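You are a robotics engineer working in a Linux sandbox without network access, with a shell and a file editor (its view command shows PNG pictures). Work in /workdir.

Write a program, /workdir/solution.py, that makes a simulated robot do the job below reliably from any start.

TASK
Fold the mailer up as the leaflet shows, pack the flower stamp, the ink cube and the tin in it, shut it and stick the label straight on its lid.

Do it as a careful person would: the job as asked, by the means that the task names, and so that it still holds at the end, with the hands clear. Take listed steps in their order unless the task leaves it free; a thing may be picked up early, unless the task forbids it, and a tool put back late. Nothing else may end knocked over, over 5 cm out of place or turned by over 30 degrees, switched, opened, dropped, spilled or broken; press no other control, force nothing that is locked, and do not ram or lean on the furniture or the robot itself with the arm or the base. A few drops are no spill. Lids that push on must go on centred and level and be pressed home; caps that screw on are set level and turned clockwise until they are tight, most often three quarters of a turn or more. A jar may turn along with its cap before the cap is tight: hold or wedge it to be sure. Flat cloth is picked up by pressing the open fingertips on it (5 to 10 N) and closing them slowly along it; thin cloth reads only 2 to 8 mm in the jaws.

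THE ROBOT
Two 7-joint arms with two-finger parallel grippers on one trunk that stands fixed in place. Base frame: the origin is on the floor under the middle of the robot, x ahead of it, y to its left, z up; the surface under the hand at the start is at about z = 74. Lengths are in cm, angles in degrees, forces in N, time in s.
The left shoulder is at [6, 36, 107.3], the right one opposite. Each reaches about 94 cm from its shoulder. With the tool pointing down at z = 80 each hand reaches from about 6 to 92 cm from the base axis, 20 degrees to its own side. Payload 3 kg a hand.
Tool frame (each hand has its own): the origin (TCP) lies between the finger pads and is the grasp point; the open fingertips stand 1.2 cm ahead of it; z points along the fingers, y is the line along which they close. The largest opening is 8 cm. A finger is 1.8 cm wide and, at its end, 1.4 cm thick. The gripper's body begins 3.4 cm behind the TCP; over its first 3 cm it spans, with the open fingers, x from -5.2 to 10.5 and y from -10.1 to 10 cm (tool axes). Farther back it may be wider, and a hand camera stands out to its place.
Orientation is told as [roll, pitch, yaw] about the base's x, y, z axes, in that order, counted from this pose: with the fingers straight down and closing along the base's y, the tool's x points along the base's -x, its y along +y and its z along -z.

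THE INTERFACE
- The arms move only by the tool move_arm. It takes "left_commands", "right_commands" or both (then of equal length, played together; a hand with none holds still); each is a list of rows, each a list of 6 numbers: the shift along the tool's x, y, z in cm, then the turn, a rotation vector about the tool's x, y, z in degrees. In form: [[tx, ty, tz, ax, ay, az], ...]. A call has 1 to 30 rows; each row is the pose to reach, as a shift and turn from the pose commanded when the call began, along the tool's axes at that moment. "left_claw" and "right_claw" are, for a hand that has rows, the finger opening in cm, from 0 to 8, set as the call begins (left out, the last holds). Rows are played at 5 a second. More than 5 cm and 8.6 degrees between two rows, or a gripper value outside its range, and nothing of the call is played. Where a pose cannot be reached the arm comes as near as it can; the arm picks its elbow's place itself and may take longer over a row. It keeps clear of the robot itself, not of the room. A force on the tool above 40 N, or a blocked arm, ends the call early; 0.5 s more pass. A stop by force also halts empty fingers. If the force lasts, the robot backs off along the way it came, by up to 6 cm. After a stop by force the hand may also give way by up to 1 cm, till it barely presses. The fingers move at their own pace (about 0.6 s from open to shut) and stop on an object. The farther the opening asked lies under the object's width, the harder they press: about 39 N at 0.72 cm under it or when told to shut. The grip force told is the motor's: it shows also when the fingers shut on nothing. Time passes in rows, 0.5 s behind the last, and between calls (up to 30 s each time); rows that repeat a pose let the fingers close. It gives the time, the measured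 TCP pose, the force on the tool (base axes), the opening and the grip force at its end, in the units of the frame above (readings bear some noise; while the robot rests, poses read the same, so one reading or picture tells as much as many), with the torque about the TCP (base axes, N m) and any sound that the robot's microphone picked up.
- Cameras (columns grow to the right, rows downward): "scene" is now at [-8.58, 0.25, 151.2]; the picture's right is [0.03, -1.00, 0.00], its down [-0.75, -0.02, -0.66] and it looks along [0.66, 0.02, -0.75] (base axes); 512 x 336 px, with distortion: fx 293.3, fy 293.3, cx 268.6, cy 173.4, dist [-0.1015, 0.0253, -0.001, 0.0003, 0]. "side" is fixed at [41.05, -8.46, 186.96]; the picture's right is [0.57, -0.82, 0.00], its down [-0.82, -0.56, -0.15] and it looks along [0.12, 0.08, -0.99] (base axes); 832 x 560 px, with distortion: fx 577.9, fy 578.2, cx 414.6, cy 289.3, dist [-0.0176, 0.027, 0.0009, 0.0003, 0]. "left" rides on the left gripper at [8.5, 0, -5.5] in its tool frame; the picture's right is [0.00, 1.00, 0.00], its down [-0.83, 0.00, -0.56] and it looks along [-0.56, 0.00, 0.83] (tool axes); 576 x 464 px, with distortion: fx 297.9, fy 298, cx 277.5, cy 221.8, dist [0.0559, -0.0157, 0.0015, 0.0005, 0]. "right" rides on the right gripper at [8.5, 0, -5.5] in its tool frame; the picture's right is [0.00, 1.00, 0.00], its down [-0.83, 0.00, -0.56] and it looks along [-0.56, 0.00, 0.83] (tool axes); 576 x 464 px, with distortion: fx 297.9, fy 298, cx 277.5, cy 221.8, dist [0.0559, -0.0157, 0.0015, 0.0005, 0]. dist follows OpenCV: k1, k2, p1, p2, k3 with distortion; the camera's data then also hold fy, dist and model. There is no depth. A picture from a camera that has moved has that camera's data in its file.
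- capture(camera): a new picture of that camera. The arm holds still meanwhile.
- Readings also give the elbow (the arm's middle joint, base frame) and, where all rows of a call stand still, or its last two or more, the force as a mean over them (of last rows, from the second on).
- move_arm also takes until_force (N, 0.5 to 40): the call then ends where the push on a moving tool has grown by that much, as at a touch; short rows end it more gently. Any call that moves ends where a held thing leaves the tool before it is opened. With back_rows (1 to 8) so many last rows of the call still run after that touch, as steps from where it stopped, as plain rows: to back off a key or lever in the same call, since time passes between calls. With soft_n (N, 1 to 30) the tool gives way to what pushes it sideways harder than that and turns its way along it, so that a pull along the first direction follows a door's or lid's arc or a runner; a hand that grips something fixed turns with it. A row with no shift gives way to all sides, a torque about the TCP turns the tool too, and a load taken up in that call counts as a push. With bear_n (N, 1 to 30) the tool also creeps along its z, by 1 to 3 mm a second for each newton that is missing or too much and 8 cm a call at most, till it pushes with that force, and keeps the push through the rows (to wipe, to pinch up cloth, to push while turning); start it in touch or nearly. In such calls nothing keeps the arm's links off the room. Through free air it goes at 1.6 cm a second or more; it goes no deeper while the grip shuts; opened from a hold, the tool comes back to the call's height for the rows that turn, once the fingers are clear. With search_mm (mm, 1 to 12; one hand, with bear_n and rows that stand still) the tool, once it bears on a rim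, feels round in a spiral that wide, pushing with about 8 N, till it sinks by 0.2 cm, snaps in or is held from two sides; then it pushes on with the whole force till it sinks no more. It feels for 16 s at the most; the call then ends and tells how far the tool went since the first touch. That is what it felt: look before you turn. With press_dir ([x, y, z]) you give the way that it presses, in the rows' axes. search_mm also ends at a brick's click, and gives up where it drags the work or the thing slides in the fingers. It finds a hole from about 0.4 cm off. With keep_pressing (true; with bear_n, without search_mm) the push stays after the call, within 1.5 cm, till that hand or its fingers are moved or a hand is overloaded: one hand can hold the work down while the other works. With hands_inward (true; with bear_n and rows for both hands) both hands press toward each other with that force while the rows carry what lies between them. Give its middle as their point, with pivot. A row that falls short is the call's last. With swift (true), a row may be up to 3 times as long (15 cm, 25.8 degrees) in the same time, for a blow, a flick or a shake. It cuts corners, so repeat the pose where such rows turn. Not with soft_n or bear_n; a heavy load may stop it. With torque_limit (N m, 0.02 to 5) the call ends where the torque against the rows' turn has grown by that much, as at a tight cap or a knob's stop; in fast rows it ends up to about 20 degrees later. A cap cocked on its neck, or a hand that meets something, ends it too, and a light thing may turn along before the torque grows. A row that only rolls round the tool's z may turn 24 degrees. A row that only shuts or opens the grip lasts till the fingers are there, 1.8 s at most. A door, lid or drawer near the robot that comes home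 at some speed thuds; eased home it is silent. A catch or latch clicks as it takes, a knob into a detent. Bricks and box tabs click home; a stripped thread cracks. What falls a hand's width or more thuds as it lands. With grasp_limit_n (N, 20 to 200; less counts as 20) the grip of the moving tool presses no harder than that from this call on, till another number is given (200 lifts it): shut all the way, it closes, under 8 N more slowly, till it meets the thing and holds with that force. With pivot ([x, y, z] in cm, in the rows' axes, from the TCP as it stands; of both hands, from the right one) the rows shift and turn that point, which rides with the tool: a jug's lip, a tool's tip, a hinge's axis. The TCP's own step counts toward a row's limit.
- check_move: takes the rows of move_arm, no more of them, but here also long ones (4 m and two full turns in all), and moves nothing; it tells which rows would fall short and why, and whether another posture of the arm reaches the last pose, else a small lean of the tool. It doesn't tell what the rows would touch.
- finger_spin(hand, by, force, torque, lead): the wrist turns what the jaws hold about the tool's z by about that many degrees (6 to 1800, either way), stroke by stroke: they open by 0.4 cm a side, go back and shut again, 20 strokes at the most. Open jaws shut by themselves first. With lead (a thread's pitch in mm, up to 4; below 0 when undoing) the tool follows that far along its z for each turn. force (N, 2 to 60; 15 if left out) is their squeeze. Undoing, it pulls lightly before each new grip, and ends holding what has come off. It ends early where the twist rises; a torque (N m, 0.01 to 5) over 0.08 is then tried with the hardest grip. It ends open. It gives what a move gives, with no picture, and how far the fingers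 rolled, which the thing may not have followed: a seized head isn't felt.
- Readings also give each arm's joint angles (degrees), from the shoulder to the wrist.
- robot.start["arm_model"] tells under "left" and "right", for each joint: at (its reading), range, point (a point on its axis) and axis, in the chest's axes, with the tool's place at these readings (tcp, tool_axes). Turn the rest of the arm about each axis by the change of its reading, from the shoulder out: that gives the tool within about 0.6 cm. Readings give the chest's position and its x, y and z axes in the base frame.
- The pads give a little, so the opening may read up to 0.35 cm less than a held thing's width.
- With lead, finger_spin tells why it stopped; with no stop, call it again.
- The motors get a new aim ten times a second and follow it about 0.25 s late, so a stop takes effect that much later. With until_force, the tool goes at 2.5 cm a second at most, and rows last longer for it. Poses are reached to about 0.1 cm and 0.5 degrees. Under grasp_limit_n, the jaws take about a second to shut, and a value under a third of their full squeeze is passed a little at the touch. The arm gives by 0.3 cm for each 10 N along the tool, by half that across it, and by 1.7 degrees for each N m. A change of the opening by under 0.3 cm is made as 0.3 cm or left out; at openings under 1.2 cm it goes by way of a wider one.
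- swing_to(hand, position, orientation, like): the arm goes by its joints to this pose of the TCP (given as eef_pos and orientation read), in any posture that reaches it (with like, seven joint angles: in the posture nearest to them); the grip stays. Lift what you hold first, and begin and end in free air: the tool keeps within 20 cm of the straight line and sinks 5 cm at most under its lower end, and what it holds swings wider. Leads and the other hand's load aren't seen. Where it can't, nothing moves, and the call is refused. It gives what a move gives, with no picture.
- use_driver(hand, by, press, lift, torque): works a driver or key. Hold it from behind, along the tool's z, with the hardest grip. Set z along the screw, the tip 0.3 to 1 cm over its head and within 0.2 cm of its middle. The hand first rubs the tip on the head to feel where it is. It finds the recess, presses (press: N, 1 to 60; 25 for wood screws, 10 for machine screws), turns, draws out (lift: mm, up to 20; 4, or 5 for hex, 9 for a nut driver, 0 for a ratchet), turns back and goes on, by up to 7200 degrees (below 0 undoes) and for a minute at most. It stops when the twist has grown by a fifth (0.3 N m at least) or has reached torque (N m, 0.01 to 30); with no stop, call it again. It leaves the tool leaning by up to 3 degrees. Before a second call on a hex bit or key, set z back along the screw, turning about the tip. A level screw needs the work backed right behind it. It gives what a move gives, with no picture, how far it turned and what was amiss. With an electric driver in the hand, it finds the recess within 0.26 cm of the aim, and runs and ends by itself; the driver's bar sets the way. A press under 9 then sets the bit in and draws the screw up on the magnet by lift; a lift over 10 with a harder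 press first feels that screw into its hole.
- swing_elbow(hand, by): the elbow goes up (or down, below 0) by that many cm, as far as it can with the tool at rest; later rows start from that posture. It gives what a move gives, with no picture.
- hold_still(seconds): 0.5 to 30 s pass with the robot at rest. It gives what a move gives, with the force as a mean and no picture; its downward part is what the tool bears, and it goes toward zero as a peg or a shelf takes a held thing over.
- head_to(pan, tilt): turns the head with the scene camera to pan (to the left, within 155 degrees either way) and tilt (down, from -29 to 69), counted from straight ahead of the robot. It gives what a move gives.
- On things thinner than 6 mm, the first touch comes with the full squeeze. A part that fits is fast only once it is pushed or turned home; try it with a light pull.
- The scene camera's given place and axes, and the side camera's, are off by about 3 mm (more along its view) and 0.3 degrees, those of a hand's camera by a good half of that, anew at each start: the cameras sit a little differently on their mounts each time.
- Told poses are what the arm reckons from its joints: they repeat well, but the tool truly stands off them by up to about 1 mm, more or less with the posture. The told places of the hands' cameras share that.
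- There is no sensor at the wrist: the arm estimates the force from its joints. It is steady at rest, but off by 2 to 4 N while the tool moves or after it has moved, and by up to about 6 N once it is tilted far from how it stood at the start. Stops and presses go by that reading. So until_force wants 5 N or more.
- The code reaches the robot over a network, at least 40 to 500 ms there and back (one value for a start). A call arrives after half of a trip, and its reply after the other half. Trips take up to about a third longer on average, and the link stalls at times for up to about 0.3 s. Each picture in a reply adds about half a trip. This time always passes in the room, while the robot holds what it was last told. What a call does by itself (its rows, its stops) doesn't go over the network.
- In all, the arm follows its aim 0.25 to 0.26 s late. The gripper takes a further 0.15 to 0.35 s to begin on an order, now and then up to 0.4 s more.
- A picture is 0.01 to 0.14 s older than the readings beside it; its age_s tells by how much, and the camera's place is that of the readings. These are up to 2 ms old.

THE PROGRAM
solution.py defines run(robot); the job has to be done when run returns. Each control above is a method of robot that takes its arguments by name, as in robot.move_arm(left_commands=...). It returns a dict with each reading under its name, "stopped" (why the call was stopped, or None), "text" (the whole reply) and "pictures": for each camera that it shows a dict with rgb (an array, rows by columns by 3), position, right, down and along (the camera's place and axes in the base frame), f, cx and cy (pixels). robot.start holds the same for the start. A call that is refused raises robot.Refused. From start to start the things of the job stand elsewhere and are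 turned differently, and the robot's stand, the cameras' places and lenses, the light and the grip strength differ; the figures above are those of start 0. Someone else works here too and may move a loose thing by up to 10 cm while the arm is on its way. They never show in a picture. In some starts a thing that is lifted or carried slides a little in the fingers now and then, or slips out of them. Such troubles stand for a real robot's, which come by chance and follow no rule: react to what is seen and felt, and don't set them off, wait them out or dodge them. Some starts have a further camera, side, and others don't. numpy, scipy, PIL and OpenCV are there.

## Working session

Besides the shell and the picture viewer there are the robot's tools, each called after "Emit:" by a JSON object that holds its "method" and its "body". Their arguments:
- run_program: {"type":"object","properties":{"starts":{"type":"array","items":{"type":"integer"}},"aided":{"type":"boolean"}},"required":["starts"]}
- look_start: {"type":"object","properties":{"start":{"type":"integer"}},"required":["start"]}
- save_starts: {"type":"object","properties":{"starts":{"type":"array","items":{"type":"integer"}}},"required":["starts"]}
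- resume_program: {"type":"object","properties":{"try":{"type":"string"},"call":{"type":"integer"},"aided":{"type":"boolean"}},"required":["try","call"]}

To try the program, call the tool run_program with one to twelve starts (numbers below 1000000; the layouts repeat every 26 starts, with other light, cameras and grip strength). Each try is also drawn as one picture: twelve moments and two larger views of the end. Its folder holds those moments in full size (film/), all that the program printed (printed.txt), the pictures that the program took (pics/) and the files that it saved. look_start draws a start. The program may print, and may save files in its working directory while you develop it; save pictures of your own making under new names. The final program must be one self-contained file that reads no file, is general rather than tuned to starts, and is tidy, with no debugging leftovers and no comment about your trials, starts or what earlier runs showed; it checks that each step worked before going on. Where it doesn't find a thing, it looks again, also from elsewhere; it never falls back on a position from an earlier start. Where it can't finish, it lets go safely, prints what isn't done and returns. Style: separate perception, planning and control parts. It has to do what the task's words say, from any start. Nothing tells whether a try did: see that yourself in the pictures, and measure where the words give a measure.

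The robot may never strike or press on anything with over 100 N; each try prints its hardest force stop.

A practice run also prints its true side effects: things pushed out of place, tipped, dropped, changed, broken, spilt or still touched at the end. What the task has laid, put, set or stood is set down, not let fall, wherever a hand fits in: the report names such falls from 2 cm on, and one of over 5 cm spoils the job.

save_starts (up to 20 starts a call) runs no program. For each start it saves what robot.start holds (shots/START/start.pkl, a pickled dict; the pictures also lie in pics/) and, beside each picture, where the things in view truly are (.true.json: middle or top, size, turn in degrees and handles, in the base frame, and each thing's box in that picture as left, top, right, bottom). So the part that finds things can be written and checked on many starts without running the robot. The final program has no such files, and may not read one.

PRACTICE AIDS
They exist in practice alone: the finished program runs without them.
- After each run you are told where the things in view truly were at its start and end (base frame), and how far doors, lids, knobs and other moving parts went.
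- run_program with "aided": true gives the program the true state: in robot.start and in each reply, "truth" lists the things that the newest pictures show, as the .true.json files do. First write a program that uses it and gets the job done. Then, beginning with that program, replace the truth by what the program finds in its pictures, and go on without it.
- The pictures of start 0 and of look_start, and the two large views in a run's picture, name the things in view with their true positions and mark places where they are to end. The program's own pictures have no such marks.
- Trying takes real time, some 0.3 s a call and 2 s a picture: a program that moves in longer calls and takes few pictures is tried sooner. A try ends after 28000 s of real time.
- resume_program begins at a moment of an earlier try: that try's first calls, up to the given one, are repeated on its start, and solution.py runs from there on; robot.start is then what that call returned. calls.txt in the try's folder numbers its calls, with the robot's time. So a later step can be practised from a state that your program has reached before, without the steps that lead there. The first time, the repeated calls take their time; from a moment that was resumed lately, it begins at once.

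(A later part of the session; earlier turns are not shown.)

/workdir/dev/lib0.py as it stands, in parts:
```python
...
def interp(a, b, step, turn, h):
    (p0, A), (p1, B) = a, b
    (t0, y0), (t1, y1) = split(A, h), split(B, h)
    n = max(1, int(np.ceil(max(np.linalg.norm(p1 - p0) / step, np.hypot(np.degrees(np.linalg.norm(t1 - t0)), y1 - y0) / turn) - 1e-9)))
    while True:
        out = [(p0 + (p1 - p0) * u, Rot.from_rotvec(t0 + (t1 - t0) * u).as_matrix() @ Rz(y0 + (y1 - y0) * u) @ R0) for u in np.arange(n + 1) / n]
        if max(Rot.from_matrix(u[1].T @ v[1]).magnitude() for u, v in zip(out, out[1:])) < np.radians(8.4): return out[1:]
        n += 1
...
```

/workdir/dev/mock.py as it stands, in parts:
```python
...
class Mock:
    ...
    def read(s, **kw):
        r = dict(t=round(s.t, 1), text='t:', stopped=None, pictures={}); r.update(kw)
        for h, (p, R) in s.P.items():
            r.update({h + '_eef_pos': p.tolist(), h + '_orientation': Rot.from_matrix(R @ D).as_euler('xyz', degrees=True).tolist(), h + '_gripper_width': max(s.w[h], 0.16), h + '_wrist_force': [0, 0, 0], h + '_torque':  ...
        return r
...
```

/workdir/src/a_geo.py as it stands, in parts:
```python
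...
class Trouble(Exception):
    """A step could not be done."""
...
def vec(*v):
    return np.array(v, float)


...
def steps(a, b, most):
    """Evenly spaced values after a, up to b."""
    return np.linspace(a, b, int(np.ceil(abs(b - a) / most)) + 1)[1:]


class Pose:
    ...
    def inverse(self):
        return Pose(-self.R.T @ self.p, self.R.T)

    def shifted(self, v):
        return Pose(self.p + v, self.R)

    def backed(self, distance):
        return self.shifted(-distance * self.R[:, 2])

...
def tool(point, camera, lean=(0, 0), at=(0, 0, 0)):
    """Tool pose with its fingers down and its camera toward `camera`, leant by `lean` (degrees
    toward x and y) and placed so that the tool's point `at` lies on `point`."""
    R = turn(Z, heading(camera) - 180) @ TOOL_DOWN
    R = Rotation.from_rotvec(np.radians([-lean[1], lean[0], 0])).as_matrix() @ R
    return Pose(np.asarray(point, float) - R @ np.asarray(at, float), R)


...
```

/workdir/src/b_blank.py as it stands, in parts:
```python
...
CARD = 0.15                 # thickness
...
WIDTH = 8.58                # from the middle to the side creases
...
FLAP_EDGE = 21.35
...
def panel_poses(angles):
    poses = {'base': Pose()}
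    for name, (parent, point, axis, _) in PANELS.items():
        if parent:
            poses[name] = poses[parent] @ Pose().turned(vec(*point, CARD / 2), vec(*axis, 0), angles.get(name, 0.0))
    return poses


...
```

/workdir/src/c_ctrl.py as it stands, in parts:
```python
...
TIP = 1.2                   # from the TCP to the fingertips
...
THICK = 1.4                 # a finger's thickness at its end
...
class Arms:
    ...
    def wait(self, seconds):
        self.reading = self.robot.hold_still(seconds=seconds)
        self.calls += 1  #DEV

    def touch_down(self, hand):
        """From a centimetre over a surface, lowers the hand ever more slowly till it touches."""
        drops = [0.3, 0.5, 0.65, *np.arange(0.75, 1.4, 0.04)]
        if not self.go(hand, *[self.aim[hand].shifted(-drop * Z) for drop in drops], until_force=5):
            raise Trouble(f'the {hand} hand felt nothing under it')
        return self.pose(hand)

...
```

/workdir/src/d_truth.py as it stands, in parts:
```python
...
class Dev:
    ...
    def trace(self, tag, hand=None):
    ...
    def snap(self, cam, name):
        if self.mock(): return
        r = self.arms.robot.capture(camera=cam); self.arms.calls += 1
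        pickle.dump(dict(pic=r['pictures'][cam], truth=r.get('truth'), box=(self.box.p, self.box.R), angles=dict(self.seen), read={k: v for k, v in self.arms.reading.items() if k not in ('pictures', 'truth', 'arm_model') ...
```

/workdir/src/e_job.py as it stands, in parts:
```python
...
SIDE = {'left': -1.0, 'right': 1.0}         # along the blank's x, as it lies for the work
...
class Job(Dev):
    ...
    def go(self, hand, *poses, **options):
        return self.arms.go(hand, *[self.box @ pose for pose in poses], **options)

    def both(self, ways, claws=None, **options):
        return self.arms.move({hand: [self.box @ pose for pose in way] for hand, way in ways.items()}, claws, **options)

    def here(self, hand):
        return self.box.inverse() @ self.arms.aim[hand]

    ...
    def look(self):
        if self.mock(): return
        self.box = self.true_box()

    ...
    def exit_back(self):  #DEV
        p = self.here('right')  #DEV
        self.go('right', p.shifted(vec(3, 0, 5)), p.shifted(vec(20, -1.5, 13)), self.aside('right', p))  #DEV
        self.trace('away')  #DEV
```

```bash
cd /workdir && cat src/c_ctrl.py src/d_truth.py src/z_run.py
```

```text
# ---------------------------------------------------------------------------
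# Control
# ---------------------------------------------------------------------------

TIP = 1.2                   # from the TCP to the fingertips
FINGER = 0.9                # half a finger's width
THICK = 1.4                 # a finger's thickness at its end


def standing(pose, opening, height):
    """The pose, raised or lowered till the lowest corner of its fingertips is at that height."""
    corners = [(x, y, TIP) for x in (-FINGER, FINGER) for y in (-opening / 2 - THICK, opening / 2 + THICK)]
    return pose.shifted((height - (pose @ corners)[:, 2].min()) * Z)


class Arms:
    """Both arms, moved through poses given in the base frame."""

    def __init__(self, robot):
        self.robot = robot
        self.reading = robot.start
        self.calls = 0  #DEV
        self.aim = {hand: self.pose(hand) for hand in OUTWARD}

    def pose(self, hand):
        R = Rotation.from_euler('xyz', self.reading[f'{hand}_orientation'], degrees=True).as_matrix()
        return Pose(self.reading[f'{hand}_eef_pos'], R @ TOOL_DOWN)

    def opening(self, hand):
        return self.reading[f'{hand}_gripper_width']

    def force(self, hand):
        return np.array(self.reading[f'{hand}_wrist_force'])

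    def move(self, ways, claws=None, step=4.5, swing=8.0, **options):
        """Plays hand -> list of poses, the n-th poses of both hands reached together.
        Returns whether it ended at a touch that was asked for."""
        count = max(len(way) for way in ways.values())
        rows, now = [], dict(self.aim)
        for k in range(count):
            goal = {hand: way[min(k, len(way) - 1)] for hand, way in ways.items()}
            n = max(rows_needed(now[hand], goal[hand], hand, step, swing) for hand in goal)
            rows += [{hand: between(now[hand], goal[hand], (i + 1) / n, hand) for hand in goal} for i in range(n)]
            now.update(goal)
        for first in range(0, len(rows), 30):
            if self._play(rows[first:first + 30], claws or {}, options):
                return True
        return False

    def _play(self, rows, claws, options):
        call = dict(options)
        for hand in rows[0]:
            shifts = [self.aim[hand].inverse() @ row[hand] for row in rows]
            call[f'{hand}_commands'] = [[*map(float, s.p), *map(float, Rotation.from_matrix(s.R).as_rotvec(degrees=True))]
                                        for s in shifts]
            if hand in claws:
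                call[f'{hand}_claw'] = float(claws[hand])
        self.reading = self.robot.move_arm(**call)
        self.calls += 1  #DEV
        text, stopped = self.reading['text'], self.reading['stopped']
        extra = [l for l in text.split('\n') if not l.startswith(('t:', 'left_', 'right_', 'chest', 'head pan', 'left joints allow', 'right joints allow', 'stops so far', 'hardest press')) and 'as was asked' not in l]  #DEV
        if extra: print('   >>', self.reading['t'], [e[:170] for e in extra])  #DEV
        short = 'out of reach' in text
        for hand in rows[0]:
            self.aim[hand] = self.pose(hand) if stopped or short or 'bear_n' in options else rows[-1][hand]
        if short or (stopped and 'until_force' not in options):
            raise Trouble('a move was cut short')
        return bool(stopped)

    def go(self, hand, *poses, claw=None, **options):
        return self.move({hand: list(poses)}, None if claw is None else {hand: claw}, **options)

    def shift(self, hand, v, **options):
        return self.go(hand, self.aim[hand].shifted(v), **options)

    def grip(self, hand, opening, **options):
        self.go(hand, self.aim[hand], claw=opening, **options)

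    def wait(self, seconds):
        self.reading = self.robot.hold_still(seconds=seconds)
        self.calls += 1  #DEV

    def touch_down(self, hand):
        """From a centimetre over a surface, lowers the hand ever more slowly till it touches."""
        drops = [0.3, 0.5, 0.65, *np.arange(0.75, 1.4, 0.04)]
        if not self.go(hand, *[self.aim[hand].shifted(-drop * Z) for drop in drops], until_force=5):
            raise Trouble(f'the {hand} hand felt nothing under it')
        return self.pose(hand)

    def press_down(self, hand, force):
        """Lowers the fingertips onto what lies a centimetre under them and leaves them pressing."""
        self.touch_down(hand)
        down = [float(v) for v in self.aim[hand].R.T @ -Z]
        self.go(hand, *[self.aim[hand]] * 3, bear_n=force, keep_pressing=True, press_dir=down)

    def lift_off(self, hand):
        """Ends a press. Under load the arm stood off its aim, so the aim is read anew in free air."""
        self.shift(hand, 3 * Z)
        self.aim[hand] = self.pose(hand)


NAMES = {'front wall': 'front', 'back wall': 'back', 'lid': 'lid', 'tuck flap': 'tuck'}
for _h in ('left', 'right'):
    for _a, _b in (('outer wall', 'outer'), ('wall top', 'top'), ('inner wall', 'inner'), ('front ear', 'front ear'), ('back ear', 'back ear'), ('lid wing', 'wing')): NAMES[f'{_h} {_a}'] = f'{_h} {_b}'
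def things(r):
    t = r.get('truth') or []
    if isinstance(t, dict): t = t['things']
    return {x['name']: x for x in t}
def short(n): return {'front': 'F', 'back': 'B'}.get(n) or (n if ' ' not in n else n[0].upper() + ''.join(w[0] for w in n.split()[1:]))
class Dev:
    seen = {}
    def mock(self): return type(self.arms.robot).__name__ == 'Mock'
    def true_box(self):
        m = self.arms.robot.T['mailer'] if self.mock() else things(self.arms.reading)['mailer']
        return flat_pose(*m['centre'][:2], 74, m['yaw'])
    def true_angles(self):
        for n, t in things(self.arms.reading).items():
            if n[7:] in NAMES: self.seen[NAMES[n[7:]]] = t['now']
        return self.seen
    def trace(self, tag, hand=None):
        if self.mock(): self.arms.robot.tag = tag; return
        r = self.arms.reading; T = things(r); m = T.get('mailer'); self.true_angles()
        guess = ''
        for n, k, sg in (('front wall', 'front ear', -1), ('back wall', 'back ear', 1)):
            for h in ('right', 'left'):
                e = T.get(f'mailer {h} {k}')
                if m and e and 'mailer ' + n not in T and abs(e['now']) < 4:
                    q = flat_pose(*m['centre'], m['yaw']).inverse() @ e['centre']; guess += f" {n[0]}~{np.degrees(np.arctan2(q[2], sg * q[1] - DEPTH)):.0f}"; break
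        print(f"{r['t']:.0f} {tag}:{guess}", m and f"({m['centre'][0]},{m['centre'][1]},{m['centre'][2] - 74:.1f} {m['yaw']:.0f} {m['tilt']})", ' '.join(f"{short(v)}={T['mailer ' + k]['now']:.0f}" for k, v in NAMES.items() if 'mailer ' + k in T and abs(T['mailer ' + k]['now']) > 1.5),
              *([] if hand is None else [f"| {hand[0]} p={(self.box.inverse() @ self.arms.pose(hand)).p} F={(self.box.R.T @ self.arms.force(hand)).round(1)} w={self.arms.opening(hand)} q={np.array(r[hand + '_joint angles']).astype(int)}"]))
    def snap(self, cam, name):
        if self.mock(): return
        r = self.arms.robot.capture(camera=cam); self.arms.calls += 1
        pickle.dump(dict(pic=r['pictures'][cam], truth=r.get('truth'), box=(self.box.p, self.box.R), angles=dict(self.seen), read={k: v for k, v in self.arms.reading.items() if k not in ('pictures', 'truth', 'arm_model')}), open(name + '.pkl', 'wb'))


def run(robot):
    job = Job(robot)
    try:
        job.box = job.true_box()
        for stage in STAGES:
            job.mock() or print('==', stage, 'call', job.arms.calls)
            job.look()
            eval('job.' + stage + ('' if stage.endswith(')') else '()'))
    except Exception:
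        print([l.strip()[20:] if 'line' in l else l for l in traceback.format_exc().split('\n') if 'line' in l or 'Error' in l or 'Trouble' in l], [job.arms.reading[k + '_joint angles'] for k in ('left', 'right')])
    job.mock() or print('== end call', job.arms.calls)
```

```bash
cd /workdir && cat src/e_job.py
```

```text
# ---------------------------------------------------------------------------
# Planning: the steps of the job, in the blank's frame
# ---------------------------------------------------------------------------

SIDE = {'left': -1.0, 'right': 1.0}         # along the blank's x, as it lies for the work
EAR_OPENING = 6.0
CREASE_TIME = 6.0                           # a fold sets while it is held


def ear_push(hand, wall, angle):
    """A finger behind an ear that is folded by `angle`. At the back the hand leans past the lid's wing.
    The finger first slides toward the crease: else it tips the wall over till the ear's edge jams on the flap."""
    s, name = SIDE[hand], f'{hand} {wall} ear'

    def along(*values):
        return np.interp(angle, [-16, 0, 25, 50, 70, 95, 125, 150], values)

    if wall == 'back':
        skew, radius = along(93, 93, 86, 74, 62, 52, 38, 20), along(5.1, 5.1, 4.7, 4.3, 4.2, 4.2, 4.4, 4.6)
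        outward, ahead = along(28, 28, 31, 33, 34, 34, 29, 14), along(-5, 1, 3, 0, -2, -3, -6, -10)
    else:
        skew, radius = along(-38, -36, -30, -24, -18, -12, -10, -10), along(4.4, 4.4, 3.8, 3.5, 3.8, 4.3, 4.6, 4.7)
        outward, ahead = along(6, 6, 8, 10, 10, 12, 14, 15), along(-6, -6, -6, -4, -2, 0, 2, 4)
    panel = panel_poses({wall: along(84, 84, 84, 84, 84, 84, 82, 79), name: angle})[name]
    point = panel @ vec(s * (EAR_X + radius), (1 if wall == 'back' else -1) * (DEPTH + 2.4), 0)
    pose = tool((*point[:2], 2.4), turn(Z, s * skew) @ -Y, (s * outward, ahead), at=(0, -s * EAR_OPENING / 2, TIP))
    inward = unit(panel.R[:, 2] * (1, 1, 0))
    return pose.shifted(-FINGER * abs(inward @ pose.R[:, 0]) * inward)


class Job(Dev):
    def __init__(self, robot):
        self.arms = Arms(robot)
        self.box = None
        self.angles = {'front': 60}

    def go(self, hand, *poses, **options):
        return self.arms.go(hand, *[self.box @ pose for pose in poses], **options)

    def both(self, ways, claws=None, **options):
        return self.arms.move({hand: [self.box @ pose for pose in way] for hand, way in ways.items()}, claws, **options)

    def here(self, hand):
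        return self.box.inverse() @ self.arms.aim[hand]

    def aside(self, hand, like):
        """A pose in free air on the hand's own side of the blank, turned as `like` is."""
        camera = turn(Z, lean_and_yaw(self.box.R @ like.R, hand)[1]) @ -X
        place = vec(np.clip(self.box.p[0], 48, 56), self.box.p[1] + 29 * OUTWARD[hand], self.box.p[2] + 22)
        return self.box.inverse() @ tool(place, camera)

    def look(self):
        if self.mock(): return
        self.box = self.true_box()

    def lift_front(self):
        """Lifts the front wall off the table by its edge while the other hand holds the base down."""
        arms = self.arms
        worker = 'right' if self.box.R[1, 1] > -0.05 else 'left'
        holder = OTHER[worker]
        outward, ahead, _ = self.box.R.T @ (OUTWARD[worker] * Y)
        x = 5.0 * np.sign(outward) if abs(outward) > 0.5 else -3.0 * np.sign(self.box.R[0, 0])
        hold = standing(tool((x - 4.5 * outward, 3.4, 0), Y, (-14 * outward, 30), at=(FINGER, 0, TIP)), 0, CARD + 1)

        def on_edge(angle, radius, up_finger=0.0):
            a = np.radians(angle)
            lean = np.interp(angle, [24, 80], [0, 17]) * vec(outward, min(1.3 * ahead, 0))
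            pose = tool((x, crease - radius * np.cos(a), floor + radius * np.sin(a) - up_finger), -Y, lean,
                        at=(-FINGER, 0, TIP))
            return pose.shifted(-THICK * abs(np.sin(np.radians(lean[0]))) * Z)

        floor, crease = 1.0, -DEPTH
        start = on_edge(0, FRONT + 0.6)
        self.trace('to front')  #DEV
        self.both({worker: [self.aside(worker, start)], holder: [self.aside(holder, hold)]}, {worker: 0, holder: 0})
        self.both({worker: [start.shifted(vec(0, -2, 13)), start],
                   holder: [hold.shifted(12 * Z), hold]})
        floor = (self.box.inverse() @ arms.touch_down(worker)).p[2] - TIP + 0.03
        self.trace('floor', worker)  #DEV
        self.go(worker, on_edge(0, FRONT + 0.6))
        arms.press_down(holder, 27)
        if not self.go(worker, on_edge(0, FRONT - 0.8), step=0.1, until_force=6):
            raise Trouble("the front wall's edge was not felt")
        self.trace('edge', worker)  #DEV
        crease = self.here(worker).p[1] + FINGER + FRONT

        def lifted(angle):
            return on_edge(angle, FRONT - np.interp(angle, [0, 20, 40, 70, 100], [0.25, 0.25, 0.1, 0.0, 1.0]))

        self.go(worker, lifted(0), lifted(0), lifted(0), *[lifted(a) for a in steps(0, 40, 4)])
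        self.trace('40', worker)  #DEV
        self.go(worker, *[lifted(a) for a in steps(40, 72, 4)])
        self.trace('72', worker)  #DEV
        self.go(worker, *[lifted(a) for a in steps(72, 104, 8)])
        arms.wait(3)
        self.trace('front over', worker)  #DEV
        self.go(worker, lifted(104).shifted(-7 * Y), start.shifted(vec(0, -1, 14)), self.aside(worker, start), step=3)
        self.let_go(holder)
        self.trace('front up')  #DEV

    def front_grip(self, hand, x=5.0, lean=0.0):
        """The pose that pinches the front wall and holds it upright."""
        s = SIDE[hand]
        return tool((s * x, -DEPTH, HEIGHT - 1.2), s * X, (s * lean, 0))

    def take_front(self, hand, grip):
        """Closes the jaws round the front wall where it leans, which draws the blank under the hand."""
        ahead = -3.8 / np.tan(np.radians(self.angles['front'])) * Y
        over = grip.shifted(ahead)
        self.go(hand, over.backed(9), over.backed(4), claw=6)
        self.go(hand, over.backed(-0.6), step=2)
        self.go(hand, over.backed(-0.6), over.backed(-0.6), over.backed(-0.4), over, over, claw=0)
        self.box = self.box @ Pose(ahead)

    def place_blank(self):
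        goal = flat_pose(np.clip(self.box.p[0], 44, 50), np.clip(self.box.p[1], -10, 8), 74, -90)
        grip = self.front_grip('right', 5.0, 18)
        self.trace('to pinch')  #DEV
        self.go('right', self.aside('right', grip))
        self.take_front('right', grip)
        self.trace('pinched', 'right')  #DEV
        a, b = self.box, goal
        swing = wrapped(b.yaw - a.yaw)
        frames = [flat_pose(*(a.p + (b.p - a.p) * u), a.yaw + swing * u) for u in steps(0, 1, 0.1)]
        self.arms.go('right', *[frame @ grip.shifted(0.3 * Z) for frame in frames], goal @ grip, step=2.5, swing=6)
        self.box = goal
        self.trace('placed')  #DEV
        self.crease_back(grip)

    def crease_back(self, grip):
        """Carries the base up and over the back wall, which the other hand holds down."""
        arms = self.arms
        press = standing(tool((-9.0, 11.5, 0), Y, (-3, 33), at=(FINGER, 0, TIP)), 0, CARD + 1)
        self.go('left', self.aside('left', press), press.shifted(14 * Z), press, claw=0)
        arms.press_down('left', 12)
        self.trace('pressed')  #DEV

        def carried(base, wall):
            return grip.turned(FRONT_CREASE, X, 90 - wall).turned(BACK_CREASE, X, -base)

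        way = [carried(a, 90 - 0.7 * a) for a in steps(0, 114, 7)]
        self.go('right', *way[:7], step=2.5)
        self.trace('half', 'right')  #DEV
        self.go('right', *way[7:], step=2.5)
        arms.wait(CREASE_TIME)
        self.trace('over', 'right')  #DEV
        self.snap('scene', 'over')  #DEV
        self.go('right', *way[-2:-6:-1], step=2.5)
        arms.lift_off('left')
        self.go('left', press.shifted(vec(-2, 2, 3)), press.shifted(vec(-18, 3, 14)), self.aside('left', press))
        self.trace('unpressed')  #DEV
        self.go('right', *way[-6::-1], grip, step=2.5)
        self.trace('down')  #DEV
        self.go('right', *[grip.shifted(-d * Y) for d in (0, 0.3, 0.7, 1.0, 1.0)], claw=7)
        grip = grip.shifted(-Y)
        self.trace('open')  #DEV
        self.go('right', grip.backed(5), grip.backed(5).shifted(vec(3, 0, 5)))
        self.trace('free')  #DEV

    def hold_flap(self, hand):
        """Holds the blank by the flat side flap on the hand's side."""
        s = SIDE[hand]
        hold = standing(tool((s * 18.5, -1.0, 0), s * X, (s * 12, 0), at=(FINGER, 0, TIP)), 5.5, CARD + 1)
        self.go(hand, self.aside(hand, hold), hold.shifted(12 * Z), hold, claw=5.5)
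        self.arms.press_down(hand, 27)

    def let_go(self, hand):
        self.arms.lift_off(hand)
        self.go(hand, self.here(hand).shifted(10 * Z), self.aside(hand, self.here(hand)))

    def deep_front(self):
        def push(angle):
            a = np.radians(angle)
            radius, under = np.interp(angle, [70, 100], [FRONT, 5.0]), np.interp(angle, [70, 100], [1.1, 0])
            return tool((4.0, -DEPTH - radius * np.cos(a), radius * np.sin(a) - under + CARD), X, (10, 0), at=(0, side * 5.4, TIP))

        side = np.sign(tool((0, 0, 0), X).R[1, 1])
        start = push(25).shifted(-0.7 * Y)
        self.trace('to deep front')  #DEV
        self.go('right', start.shifted(9 * Z), start, claw=8)
        self.go('right', *[push(a) for a in steps(25, 146, 9)], step=1.5)
        self.arms.wait(CREASE_TIME)
        self.trace('deep front', 'right')  #DEV
        self.go('right', *[push(a) for a in steps(146, 100, 12)], push(100).shifted(-3 * Y), push(100).shifted(vec(0, -3, 9)), step=2.5)
        self.trace('front done')  #DEV

    def deep_back(self):
        def push(angle):
            point = on_panel({'back': angle}, 'back', 3.0, DEPTH + 5.3, -CARD / 2)
            return tool(point, Y, (0, np.interp(angle, [86, 148], [48, 5])), at=(-FINGER, 0, TIP))

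        def behind_tuck(angle):
            a = np.radians(angle)
            return tool((3.0, DEPTH + 23.4 * np.cos(a), 23.4 * np.sin(a) - 2.6), Y, (0, np.interp(angle, [55, 85], [0, 48])),
                        at=(-FINGER, 0, TIP))

        start = behind_tuck(34).shifted(Y)
        self.trace('to deep back')  #DEV
        self.go('right', self.aside('right', start).shifted(4 * Z), start.shifted(vec(8, -2, 15)), start.shifted(12 * Z), start, claw=0)
        self.go('right', *[behind_tuck(a) for a in steps(34, 85, 6)], step=3)
        self.trace('behind', 'right')  #DEV
        self.go('right', push(84), step=2)
        self.trace('B88', 'right')  #DEV
        self.go('right', *[push(a) for a in steps(88, 120, 8)], step=1.2)
        self.trace('B120', 'right')  #DEV
        self.go('right', *[push(a) for a in steps(120, 148, 7)], step=1.2)
        self.arms.wait(CREASE_TIME)
        self.trace('deep back', 'right')  #DEV
        self.snap('scene', 'deep')  #DEV
        self.go('right', *[push(a) for a in steps(148, 88, 10)], push(88).shifted(1.5 * Y), step=1.5)
        self.trace('back done')  #DEV
        self.go('right', push(88).shifted(vec(3, 1.5, 5)), push(88).shifted(vec(20, 0, 13)), self.aside('right', start))
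        self.trace('away')  #DEV
        self.snap('scene', 'walls')  #DEV

    def crease_ear(self, hand, wall, first):
        self.trace(f'at {wall} ear', hand)  #DEV
        for a0, a1 in ((first, 15), (15, 30), (30, 45), (45, 60)):  #DEV
            self.go(hand, *[ear_push(hand, wall, a) for a in steps(a0, a1, 8)], step=1.5)
            self.trace(f'{a1} {wall} ear', hand)  #DEV
        self.go(hand, *[ear_push(hand, wall, a) for a in steps(60, 153, 11)], step=1.5)
        self.arms.wait(CREASE_TIME)
        self.trace(f'deep {wall} ear', hand)  #DEV
        self.go(hand, *[ear_push(hand, wall, a) for a in steps(153, 66, 14)], step=1.5)
        self.trace(f'{wall} ear back', hand)  #DEV

    def fold_ears(self, hand, back=True):
        s = SIDE[hand]
        start = ear_push(hand, 'back', -16)
        if back:  #DEV
          self.go(hand, self.aside(hand, start), start.shifted(vec(s * 4, -1, 11)), start.shifted(vec(s * 3, 0, 4)), claw=EAR_OPENING)
          self.go(hand, start, step=2)
          self.crease_ear(hand, 'back', -16)
        start = ear_push(hand, 'front', -16)
        self.go(hand, self.here(hand).shifted(vec(s * 2, -1, 5)), self.here(hand).shifted(vec(s * 2, -6, 8)),
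                start.shifted(8 * Z), start)
        self.crease_ear(hand, 'front', -16)
        self.go(hand, self.here(hand).shifted(vec(0, -1, 7)))
        self.trace('ears done')  #DEV
        self.snap('scene', hand + '_ears')  #DEV

    def lift_flap(self, hand):
        """Lifts a side flap by its edge, swings it up over the ears and rolls its inner wall down."""
        arms, s = self.arms, SIDE[hand]
        floor, edge = 1.0, FLAP_EDGE

        def finger(out, height, opening=0.0, lean=0.0, across=THICK):
            """The corner of the fingertips that lies `across` inward of the inner pad, at that place."""
            return tool((s * (out + edge - FLAP_EDGE), -1.0, floor + height), -Y, (s * lean, 0),
                        at=(0, s * (opening / 2 + across), TIP))

        def lifted(angle, opening=0.0):
            a = np.radians(angle)
            radius = FLAP_EDGE - WIDTH - np.interp(angle, [0, 12, 25, 38, 55, 80], [0.25, 0.45, 0.55, 0.7, 1.0, 1.7])
            return finger(WIDTH + radius * np.cos(a), radius * np.sin(a), opening)

        def folded(angle):
            a, radius = np.radians(angle), np.interp(angle, [0, 30, 80], [4.8, 4.6, 5.2])
            return finger(WIDTH - radius * np.sin(a), 6.3 + radius * np.cos(a), 4.8, np.interp(angle, [0, 50], [5, 18]))

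        def astride(opening, height, lean=0.0):
            return finger(WIDTH + 0.03, height, opening, lean, -opening)

        start = finger(FLAP_EDGE + 0.6, 0)
        self.go(hand, start.shifted(12 * Z), start, claw=0)
        floor = (self.box.inverse() @ arms.touch_down(hand)).p[2] - TIP + 0.03
        self.go(hand, finger(FLAP_EDGE + 0.6, 0))
        if not self.go(hand, finger(FLAP_EDGE - 0.8, 0), step=0.1, until_force=6):
            raise Trouble("the flap's edge was not felt")
        edge = s * self.here(hand).p[0] - THICK
        self.trace(f'edge {edge:.2f} floor {floor:.2f}', hand)  #DEV
        self.go(hand, lifted(0), lifted(0), *[lifted(a) for a in steps(0, 10, 2)])
        self.trace('10', hand)  #DEV
        for a0, a1 in ((10, 17), (17, 24), (24, 32), (32, 42), (42, 55)):  #DEV
            self.go(hand, *[lifted(a) for a in steps(a0, a1, 2.5)])
            self.trace(f'{a1}', hand)  #DEV
        if not self.mock() and self.seen['left outer'] < 20: raise Trouble('lost')  #DEV
        self.go(hand, *[lifted(a) for a in steps(55, 80, 4)])
        self.trace('80', hand)  #DEV
        self.go(hand, lifted(80, 4.8), lifted(80, 4.8), claw=4.8)
        self.trace('opened', hand)  #DEV
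        self.go(hand, folded(0), *[folded(a) for a in steps(0, 30, 6)], step=0.6)
        self.trace('folded 30', hand)  #DEV
        self.go(hand, *[folded(a) for a in steps(30, 80, 6)])
        self.trace('folded 80', hand)  #DEV
        self.go(hand, astride(4.8, 4.9, 18), step=0.4)
        self.trace('astride', hand)  #DEV
        self.go(hand, astride(4.8, 3.6), step=0.3, swing=3)
        self.trace('upright', hand)  #DEV
        for opening in np.arange(4.3, 1.2, -0.5):
            self.go(hand, astride(opening, np.interp(opening, [1.3, 2.8, 4.8], [2.4, 2.6, 3.6])), claw=opening)
            self.trace(f'w {opening:.1f}', hand)  #DEV
        self.go(hand, *[astride(0.55, 2.4)] * 4, claw=0, grasp_limit_n=25)
        self.trace('squeezed', hand)  #DEV
        self.go(hand, *[astride(0.55, 2.4)] * 3, claw=3)
        self.go(hand, self.here(hand).shifted(6 * Z))
        self.trace('released', hand)  #DEV
        self.snap('scene', 'rolled')  #DEV

    def exit_back(self):  #DEV
        p = self.here('right')  #DEV
        self.go('right', p.shifted(vec(3, 0, 5)), p.shifted(vec(20, -1.5, 13)), self.aside('right', p))  #DEV
        self.trace('away')  #DEV
```

```bash
cd /workdir && cat L; ls runs dev tmp | head -120; ./L 1 190 | sed 's/ q=.*//' | tail -30; cat dev/pc.py; cat tmp/t1.py
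```

```text
#!/bin/bash
# show log of the latest run
d=$(ls -d /workdir/runs/* | tail -${1:-1} | head -1); echo $d $(date +%T); cat $d/log.txt | cut -c1-${2:-200}
dev:
cam.py
chk.py
e1.py
e2.py
e3.py
e4.py
e5.py
e6.py
help.py
layouts.py
lib0.py
mock.py
model.py
pc.py
runmock.py

runs:
003_start4
004_start4
005_start4
006_start4
007_start4
008_start5
009_start5
010_start5
011_start19
011_start4
012_start23
012_start4
012_start6
013_start20
013_start5
014_start20
015_start20
016_start20
017_start25
017_start6
018_start25
019_start25
020_start25
021_start25
022_start25
023_start25
024_start25
025_start25
026_start25
027_start25
028_start25
029_start25
030_start25
031_start25
032_start25
033_start25
034_start25
035_start25

tmp:
a.png
a.txt
b.png
b.txt
geo.py
h.py
leaf.png
log.txt
m0.png
m1.png
m2.png
mk.py
mont.py
o.png
o.py
o1
o2
o3
o4
sum.py
t.py
t1.py
t2.py
t3.py
t4.py
tab.py
/workdir/runs/035_start25 04:28:34
== lift_flap('left') call 0
194 edge 21.22 floor 0.09: f~79 b~69 (51.6,-3.7,0.1 -89 0) Lfe=90 | l p=[-22.62  -0.94   1.33] F=[-2.6  0.8 -0.5] w=0.0
196 10: f~76 b~73 (51.6,-3.7,0.1 -88 0) Lt=9 Li=10 Lfe=90 Lbe=87 | l p=[-22.26  -1.01   3.34] F=[-7.4 -1.  -0.6] w=0.0
197 17: f~76 b~75 (51.6,-3.7,0.1 -88 0) Lo=2 Lt=15 Li=15 Lfe=90 Lbe=87 | l p=[-21.67  -1.01   4.83] F=[-4.1  0.9  0.2] w=0.0
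198 24: f~76 b~73 (51.6,-3.7,0.1 -88 0) Lo=7 Lt=18 Li=16 Lfe=90 Lbe=87 | l p=[-21.1   -1.03   6.15] F=[-3.9 -1.5 -1. ] w=0.0
200 32: f~76 b~73 (51.6,-3.7,0.1 -88 0) Lt=3 Lfe=90 Lbe=87 | l p=[-20.13  -1.07   7.64] F=[-0.4 -0.2 -1.3] w=0.0
201 42: f~76 b~73 (51.6,-3.7,0.1 -88 0) Lt=3 Lfe=90 Lbe=87 | l p=[-18.76  -1.     9.28] F=[-0.8 -1.  -0.6] w=0.0
203 55: f~76 b~73 (51.6,-3.7,0.1 -88 0) Lt=3 Lfe=90 Lbe=87 | l p=[-16.6   -1.    10.88] F=[-1.3 -0.7 -1. ] w=0.0
['line 624, in run', 'e 1, in <module>', 'line 588, in lift_flap', "    if not self.mock() and self.seen['left outer'] < 20: raise Trouble('lost')  #DEV", '<run_path>.Trouble: lost'] [[35.8,
== end call 10
"""clearance of planned poses against the panels"""
import sys; sys.path.insert(0,'/workdir/dev')
import os; os.chdir('/workdir/tmp')
exec(open('/workdir/solution.py').read().replace("open('log.txt', 'w')", "sys.stdout"))
from chk import hand_world, poly_dist
def pc(tag, pose, w, angles, lim=0.8):
    out=[]
    for k,P in hand_world(pose.p,pose.R,w).items():
        if P[:,2].min()<lim: out.append(f'{k}|table {P[:,2].min():.1f}')
        for n,poly in panel_outlines(angles).items():
            d=poly_dist(P,poly)
            if d<(lim if k!='finger' else 0.3): out.append(f'{k}|{n} {d:.1f}')
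    print(tag, pose.p.round(1), '; '.join(out))
exec(open('/workdir/dev/pc.py').read())
h='left'
for a,B in ((-16,83),(0,84),(25,88),(50,88),(70,85),(90,83),(120,80),(150,78)): pc(f'back {a}', ear_push(h,'back',a),6,{'front':85,'back':B,h+' back ear':max(a,0)},0.8)
for a in (-16,0,45,90,120,150): pc(f'{h} front {a}', ear_push(h,'front',a),6,{'front':85,'back':83,h+' back ear':85,h+' front ear':max(a,0)},0.6)
```

View /workdir/tmp/leaf.png

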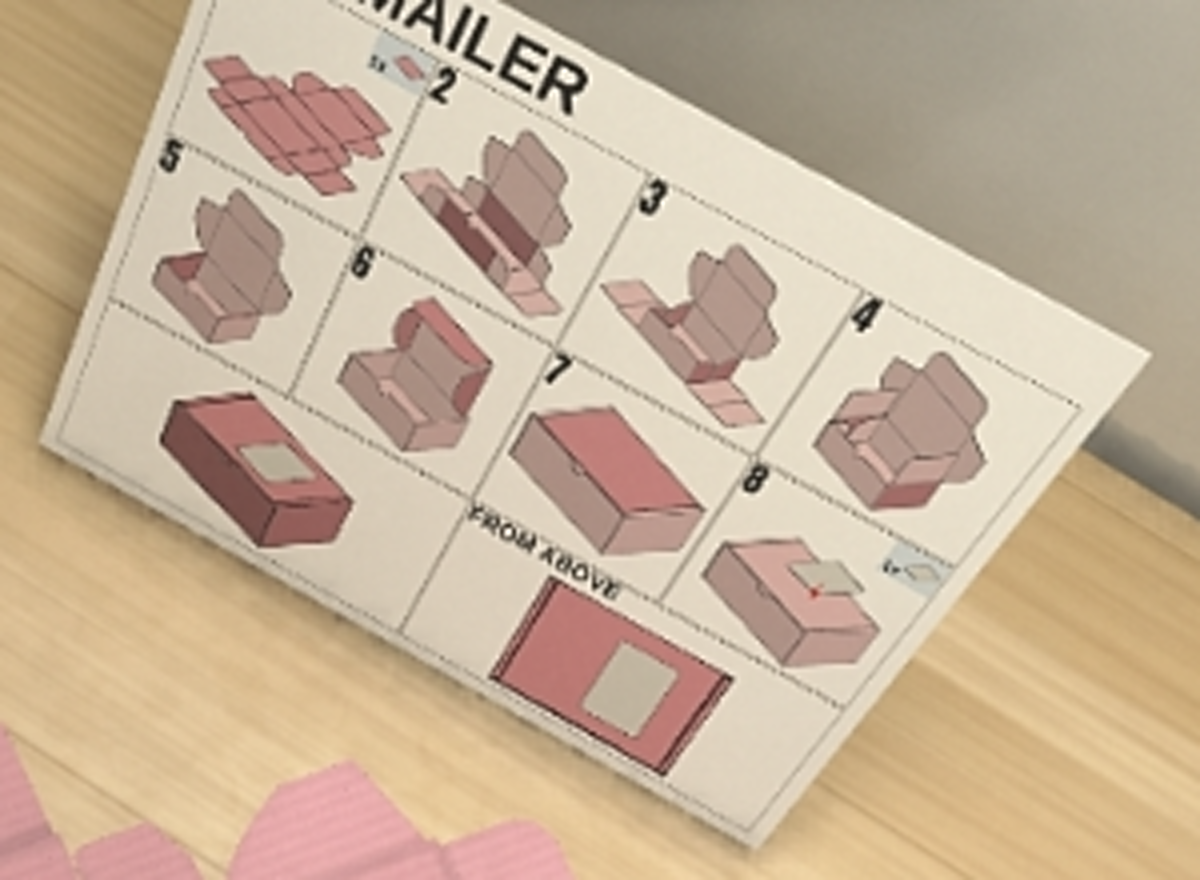

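View /workdir/start0/pics/000_scene.png

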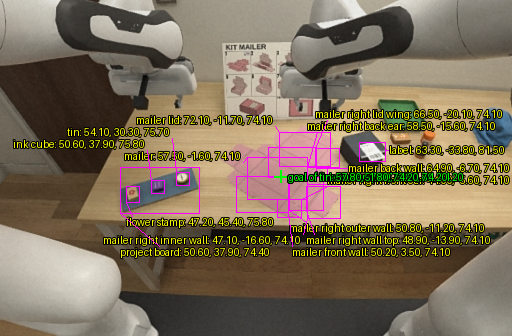

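```bash
cd /workdir && python3 - <<'EOF'
s=open('src/e_job.py').read()
a=s.index("    def lift_flap(self, hand):"); b=s.index("    def exit_back(self):")
new='''    def wall_finger(self, hand, out, height, opening=0.0, lean=0.0, across=THICK):
        """Jaws across a side wall, with the corner of the fingertips that lies `across` inward of the
        inner pad at that distance from the middle and that height."""
        s = SIDE[hand]
        return tool((s * out, -1.0, height), -Y, (s * lean, 0), at=(0, s * (opening / 2 + across), TIP))

    def lift_flap(self, hand):
        """Lifts a side flap's inner wall off the table by its edge and creases it."""
        arms, s = self.arms, SIDE[hand]
        start = self.wall_finger(hand, FLAP_EDGE + 0.6, 1.0)
        self.go(hand, start.shifted(12 * Z), start, claw=0)
        floor = (self.box.inverse() @ arms.touch_down(hand)).p[2] - TIP + 0.03
        self.go(hand, self.wall_finger(hand, FLAP_EDGE + 0.6, floor))
        if not self.go(hand, self.wall_finger(hand, FLAP_EDGE - 0.8, floor), step=0.1, until_force=6):
            raise Trouble("the flap's edge was not felt")
        edge = s * self.here(hand).p[0] - THICK
        self.trace(f'edge {edge:.2f} floor {floor:.2f}', hand)  #DEV
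        self.box = self.box @ Pose((s * (edge + 0.1 - FLAP_EDGE), 0, floor - 0.03))

        def lifted(angle):
            a = np.radians(angle)
            radius = 6.3 - np.interp(angle, [0, 20, 40, 70, 100, 130], [0.35, 0.35, 0.2, 0.1, 1.1, 1.3])
            return self.wall_finger(hand, FLAP_EDGE - 6.3 + radius * np.cos(a), 0.03 + radius * np.sin(a))

        self.go(hand, lifted(0), lifted(0), *[lifted(a) for a in steps(0, 40, 4)])
        self.trace('40', hand)  #DEV
        self.go(hand, *[lifted(a) for a in steps(40, 72, 4)], *[lifted(a) for a in steps(72, 128, 8)])
        arms.wait(1.5)
        self.trace('over', hand)  #DEV
        self.go(hand, lifted(128).shifted(s * 3 * X + 0.5 * Z), lifted(128).shifted(s * 5 * X + 4.5 * Z), step=2.5)
        self.trace('inner up', hand)  #DEV

    def raise_side(self, hand):
        """Pinches the inner wall and draws the outer wall up by it."""
        s = SIDE[hand]

        def inner_wall(outer, total):
            return panel_poses({f'{hand} outer': outer, f'{hand} top': 6, f'{hand} inner': total - outer - 6})[f'{hand} inner']

        grip = tool(inner_wall(4, 90) @ vec(s * (FLAP_EDGE - 1.2), -1.0, CARD / 2), -Y)

        def carried(outer):
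            return inner_wall(outer, 90 + 0.3 * (outer - 4)) @ inner_wall(4, 90).inverse() @ grip

        over = grip.shifted(s * 1.2 * X)
        self.go(hand, over.backed(4.5), over.backed(4.5), claw=7)
        self.go(hand, over, step=2)
        self.go(hand, over, grip.shifted(s * 0.4 * X), grip, grip, grip, grip, claw=0, grasp_limit_n=20)
        self.trace('pinched', hand)  #DEV
        self.go(hand, *[carried(a) for a in steps(4, 30, 4)])
        self.trace('30', hand)  #DEV
        self.go(hand, *[carried(a) for a in steps(30, 60, 6)])
        self.trace('60', hand)  #DEV
        self.go(hand, *[carried(a) for a in steps(60, 88, 6)])
        self.arms.wait(2)
        self.trace('88', hand)  #DEV
        self.go(hand, carried(88), carried(88), carried(88), claw=4.8, grasp_limit_n=200)
        self.trace('opened', hand)  #DEV
        self.go(hand, self.wall_finger(hand, 6.5, 14, 4.8), self.wall_finger(hand, 15.5, 13.5, 4.8), step=2.5)
        self.trace('free', hand)  #DEV

    def roll_side(self, hand):
        """Folds the inner wall down over the ears and squeezes both walls together."""
        def folded(angle):
            a, radius = np.radians(angle), np.interp(angle, [0, 30, 80], [4.2, 4.6, 5.2])
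            return self.wall_finger(hand, WIDTH - radius * np.sin(a), 6.3 + radius * np.cos(a), 4.8,
                                    np.interp(angle, [0, 50], [5, 18]))

        def astride(opening, height, lean=0.0):
            return self.wall_finger(hand, WIDTH + 0.03, height, opening, lean, -opening)

        self.go(hand, self.wall_finger(hand, 15.5, 9.3, 4.8), step=2.5)
        self.go(hand, folded(0), *[folded(a) for a in steps(0, 30, 6)], step=1.2)
        self.trace('folded 30', hand)  #DEV
        self.go(hand, *[folded(a) for a in steps(30, 80, 6)])
        self.trace('folded 80', hand)  #DEV
        self.go(hand, astride(4.8, 4.9, 18), step=0.4)
        self.trace('astride', hand)  #DEV
        self.go(hand, astride(4.8, 3.6), step=0.3, swing=3)
        self.trace('upright', hand)  #DEV
        for opening in np.arange(4.3, 1.2, -0.5):
            self.go(hand, astride(opening, np.interp(opening, [1.3, 2.8, 4.8], [2.4, 2.6, 3.6])), claw=opening)
            self.trace(f'w {opening:.1f}', hand)  #DEV
        self.go(hand, *[astride(0.55, 2.4)] * 4, claw=0, grasp_limit_n=25)
        self.trace('squeezed', hand)  #DEV
        self.go(hand, *[astride(0.55, 2.4)] * 3, claw=3)
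        self.go(hand, self.here(hand).shifted(6 * Z))
        self.trace('released', hand)  #DEV
        self.snap('scene', 'rolled')  #DEV

'''
s=s[:a]+new+s[b:]
open('src/e_job.py','w').write(s)
s=open('src/z_run.py').read()
s=s.replace("            job.look()\n","            if stage[0] == '+': stage = stage[1:]\n            else: job.look()\n")
open('src/z_run.py','w').write(s)
EOF
./build "lift_flap('left')" "+raise_side('left')" "+roll_side('left')"
```

```text
(no output)
```

Emit:
{"method": "resume_program", "body": {"try": "runs/032_start25", "call": 69, "aided": true}}

```text
start 25: the program ran to its end; ended at 234 s after 22 calls; force stops 1, the hardest at 43 N; side effects: kit box right inner is still touched; kit box left inner is still touched; picture: runs/036_start25/film.png
truly, at the start (base frame, cm): mailer middle [50.1, -3.6, 74.1], turned -84.0 degrees; flower stamp middle [59.6, 36.7, 75.8], turned -58.0 degrees; mailer inside top [50.5, -3.5, 74.2], turned -84.0 degrees; ink cube middle [52.3, 32.8, 75.8], turned -68.0 degrees; tin middle [44.9, 29.0, 75.7], turned -62.0 degrees; label middle [55.3, -38.5, 81.5], turned -76.0 degrees; mailer right back ear middle [60.1, -13.5, 74.1], turned to 0.0 degrees (shut 90.0, open 0.0); mailer right lid wing middle [69.0, -11.6, 74.1], turned to 0.0 degrees (shut 90.0, open 0.0); label feeder middle [59.5, -37.5, 77.7], turned -76.0 degrees; mailer right inner wall middle [52.1, -21.8, 74.1], turned to 0.0 degrees (shut 90.0, open 0.0); mailer right wall top middle [51.8, -18.5, 74.1], turned to 0.0 degrees (shut 90.0, open 0.0); mailer right outer wall middle [51.4, -15.2, 74.1], turned to -0.0 degrees (shut 90.0, open 0.0); mailer back wall middle [59.0, -2.6, 74.1], turned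 to -0.0 degrees (shut 90.0, open 0.0); mailer lid middle [67.8, -1.6, 74.1], turned to -0.0 degrees (shut 90.0, open 0.0); project board middle [52.3, 32.8, 74.4], turned -62.0 degrees; mailer left inner wall middle [48.1, 14.6, 74.1], turned to 0.0 degrees (shut 90.0, open 0.0)
truly, at the end (base frame, cm): mailer middle [51.7, -3.8, 74.1], turned -89.0 degrees; flower stamp middle [59.6, 36.7, 75.8], turned -58.0 degrees; mailer inside top [52.1, -3.8, 74.2], turned -89.0 degrees; ink cube middle [52.3, 32.8, 75.8], turned -68.0 degrees; tin middle [44.9, 29.0, 75.7], turned -62.0 degrees; label middle [55.3, -38.5, 81.5], turned -76.0 degrees; mailer right inner wall middle [52.2, -22.1, 74.1], turned to 0.7 degrees (shut 90.0, open 0.0); mailer right wall top middle [52.1, -18.8, 74.1], turned to -0.8 degrees (shut 90.0, open 0.0); mailer left inner wall middle [51.5, 5.5, 80.3], turned to 105.3 degrees (shut 90.0, open 0.0); mailer left front ear middle [47.6, 4.4, 77.5], turned to 90.7 degrees (shut 90.0, open 0.0); mailer left wall top middle [51.4, 8.4, 79.4], turned to 6.2 degrees (shut 90.0, open 0.0); mailer right outer wall middle [52.0, -15.5, 74.1], turned to 0.0 degrees (shut 90.0, open 0.0); mailer left outer wall middle [51.5, 6.5, 76.7], turned to 55.7 degrees (shut 90.0, open 0.0); mailer left back ear middle [55.7, 4.2, 77.6], turned to 98.4 degrees (shut 90.0, open 0.0); mailer right front ear middle [45.5, -14.9, 77.0], turned to -0.9 degrees (shut 90.0, open 0.0); mailer front wall middle [45.3, -4.0, 77.1], turned to 78.3 degrees (shut 90.0, open 0.0)
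truly, parts that move: mailer right back ear turns from 90 (shut) to 0 (open) degrees: 0 at the start, -0.9 to 0 on the way, -0.9 at the end; mailer right lid wing turns from 90 (shut) to 0 (open) degrees: 0 at the start, 0 to 0 on the way, 0 at the end; mailer right inner wall turns from 90 (shut) to 0 (open) degrees: 0 at the start, 0 to 0.9 on the way, 0.7 at the end; mailer right wall top turns from 90 (shut) to 0 (open) degrees: 0 at the start, -0.9 to 0 on the way, -0.8 at the end; mailer right outer wall turns from 90 (shut) to 0 (open) degrees: -0 at the start, -0 to 0.2 on the way, 0 at the end; mailer back wall turns from 90 (shut) to 0 (open) degrees: -0 at the start, -0 to -0 on the way, -0 at the end; mailer lid turns from 90 (shut) to 0 (open) degrees: -0 at the start, -0 to -0 on the way, -0 at the end; mailer left inner wall turns from 90 (shut) to 0 (open) degrees: 0 at the start, 0 to 122.3 on the way, 105.3 at the end
```

```bash
cd /workdir && ./L 1 190 | sed 's/ q=.*//'
```

```text
/workdir/runs/036_start25 04:35:16
== lift_flap('left') call 0
194 edge 21.22 floor 0.09: f~79 b~69 (51.6,-3.7,0.1 -89 0) Lfe=90 | l p=[-22.62  -0.94   1.33] F=[-2.6  0.8 -0.5] w=0.0
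197 40: f~76 b~73 (51.6,-3.7,0.1 -88 0) Lt=15 Li=24 Lfe=90 Lbe=87 | l p=[-21.32  -1.03   5.13] F=[-5.1 -1.7  1.3] w=0.0
203 over: f~76 b~73 (51.6,-3.7,0.1 -88 0) Lt=9 Li=122 Lfe=90 Lbe=87 | l p=[-13.39  -1.05   5.15] F=[-1.1 -0.2  2.1] w=0.0
204 inner up: f~76 b~73 (51.6,-3.7,0.1 -88 0) Li=66 Lfe=90 Lbe=87 | l p=[-18.45  -1.08   9.64] F=[ 0.3 -0.9 -1.2] w=0.0
== +raise_side('left') call 8
212 pinched: f~76 b~73 (51.6,-3.7,0.1 -88 0) Li=90 Lfe=90 Lbe=87 | l p=[-15.33  -0.98   5.56] F=[-2.7 -1.4  4.5] w=0.16
214 30: f~76 b~73 (51.6,-3.7,0.1 -88 0) Lo=23 Lt=2 Li=74 Lfe=90 Lbe=87 | l p=[-13.89  -0.99   8.23] F=[-3.4  1.3 -1. ] w=0.16
215 60: f~76 b~73 (51.6,-3.7,0.1 -88 0) Lo=54 Li=54 Lfe=90 Lbe=87 | l p=[-10.7   -0.96  10.68] F=[-5.5  0.6  3.3] w=0.18
220 88: f~76 b~73 (51.6,-3.7,0.1 -88 0) Lo=84 Lt=-2 Li=37 Lfe=90 Lbe=87 | l p=[-6.72 -0.92 11.51] F=[-3.8  1.4  8.5] w=0.2
223 opened: f~76 b~73 (51.6,-3.7,0.1 -88 0) Lo=44 Li=58 Lfe=90 Lbe=87 | l p=[-6.82 -0.92 11.61] F=[-0.4 -0.9  0.4] w=4.79
225 free: f~76 b~73 (51.6,-3.7,0.1 -88 0) Lo=44 Li=58 Lfe=90 | l p=[-19.34  -1.08  14.62] F=[ 0.9  0.1 -0.2] w=4.79
== +roll_side('left') call 17
229 folded 30: f~76 b~73 (51.6,-3.7,0.1 -88 0) Lo=44 Li=67 Lfe=90 Lbe=87 | l p=[-10.3   -1.01  10.54] F=[-1.1 -2.1  0.8] w=4.79
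232 folded 80: f~76 b~73 (51.6,-3.7,0.1 -88 0) Lo=50 Lt=6 Li=107 Lfe=90 Lbe=93 | l p=[-7.63 -0.97  8.19] F=[-6.5 -7.4 26.1] w=4.77
233 astride: (51.6,-3.7,0.1 -88 0) F=78 Lo=57 Lt=6 Li=106 Lfe=100 Lbe=108 | l p=[-6.88 -0.95  8.25] F=[ -8.6 -10.   35.4] w=4.75
   >> 234.0 ['stopped in row 3 (left hand): the force on the tool passed its limit at 43 N (the readings are from after the stop); the commanded pose is now the measured one']
['line 657, in run', 'e 1, in <module>', 'line 631, in roll_side', 'line 349, in go', 'line 246, in go', 'line 221, in move', 'line 242, in _play', "    raise Trouble('a move was cut short')
== end call 22
```

```bash
cd /workdir && python3 - <<'EOF'
s=open('src/e_job.py').read()
a=s.index("    def roll_side(self, hand):"); b=s.index("    def exit_back(self):")
new='''    def roll_side(self, hand):
        """One finger holds the outer wall up, the other folds the inner wall down; then they squeeze both."""
        def behind(out, height, opening, lean):
            return self.wall_finger(hand, out + CARD / 2, height, opening, lean, -opening)

        def raised(angle):
            a = np.radians(angle)
            return behind(WIDTH + 5.3 * np.cos(a), 5.3 * np.sin(a), 5.0, 40)

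        self.go(hand, behind(20, 9, 5.0, 40), behind(17, 3.9, 5.0, 40), claw=5.0, step=3)
        self.go(hand, raised(45), step=1)
        self.trace('raised 45', hand)  #DEV
        self.go(hand, *[raised(a) for a in steps(45, 90, 8)])
        self.trace('raised 90', hand)  #DEV
        self.go(hand, behind(WIDTH, 5.0, 5.0, 0), swing=4)
        self.trace('upright', hand)  #DEV
        self.go(hand, behind(WIDTH, 3.8, 5.0, 0), step=0.4)
        self.trace('down', hand)  #DEV
        for opening in np.arange(4.3, 1.2, -0.5):
            self.go(hand, behind(WIDTH, np.interp(opening, [1.3, 2.8, 4.8], [2.4, 2.6, 3.6]), opening, 0), claw=opening)
            self.trace(f'w {opening:.1f}', hand)  #DEV
        self.go(hand, *[behind(WIDTH, 2.4, 0.6, 0)] * 4, claw=0, grasp_limit_n=25)
        self.trace('squeezed', hand)  #DEV
        self.go(hand, *[behind(WIDTH, 2.4, 0.6, 0)] * 3, claw=3)
        self.go(hand, self.here(hand).shifted(6 * Z))
        self.trace('released', hand)  #DEV
        self.snap('scene', 'rolled')  #DEV

'''
s=s[:a]+new+s[b:]
s=s.replace("""self.go(hand, self.wall_finger(hand, 6.5, 14, 4.8), self.wall_finger(hand, 15.5, 13.5, 4.8), step=2.5)""","""self.go(hand, self.wall_finger(hand, 6.5, 14, 4.8), self.wall_finger(hand, 13.5, 13.5, 4.8, 20), step=2.5)""")
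open('src/e_job.py','w').write(s)
EOF
./build "roll_side('left')"; sed -n 1,200p runs/036_start25/calls.txt | tail -12 | cut -c1-150
```

```text
80 211.6 s move_arm
81 213.7 s move_arm
82 215.3 s move_arm
83 217.0 s move_arm
84 219.6 s hold_still
85 222.9 s move_arm
86 225.2 s move_arm
87 226.2 s move_arm
88 229.1 s move_arm
89 231.5 s move_arm
90 232.8 s move_arm
91 234.0 s move_arm
```

```bash
cd /workdir && ./build "lift_flap('left')" "+raise_side('left')" "+roll_side('left')"
```

```text
(no output)
```

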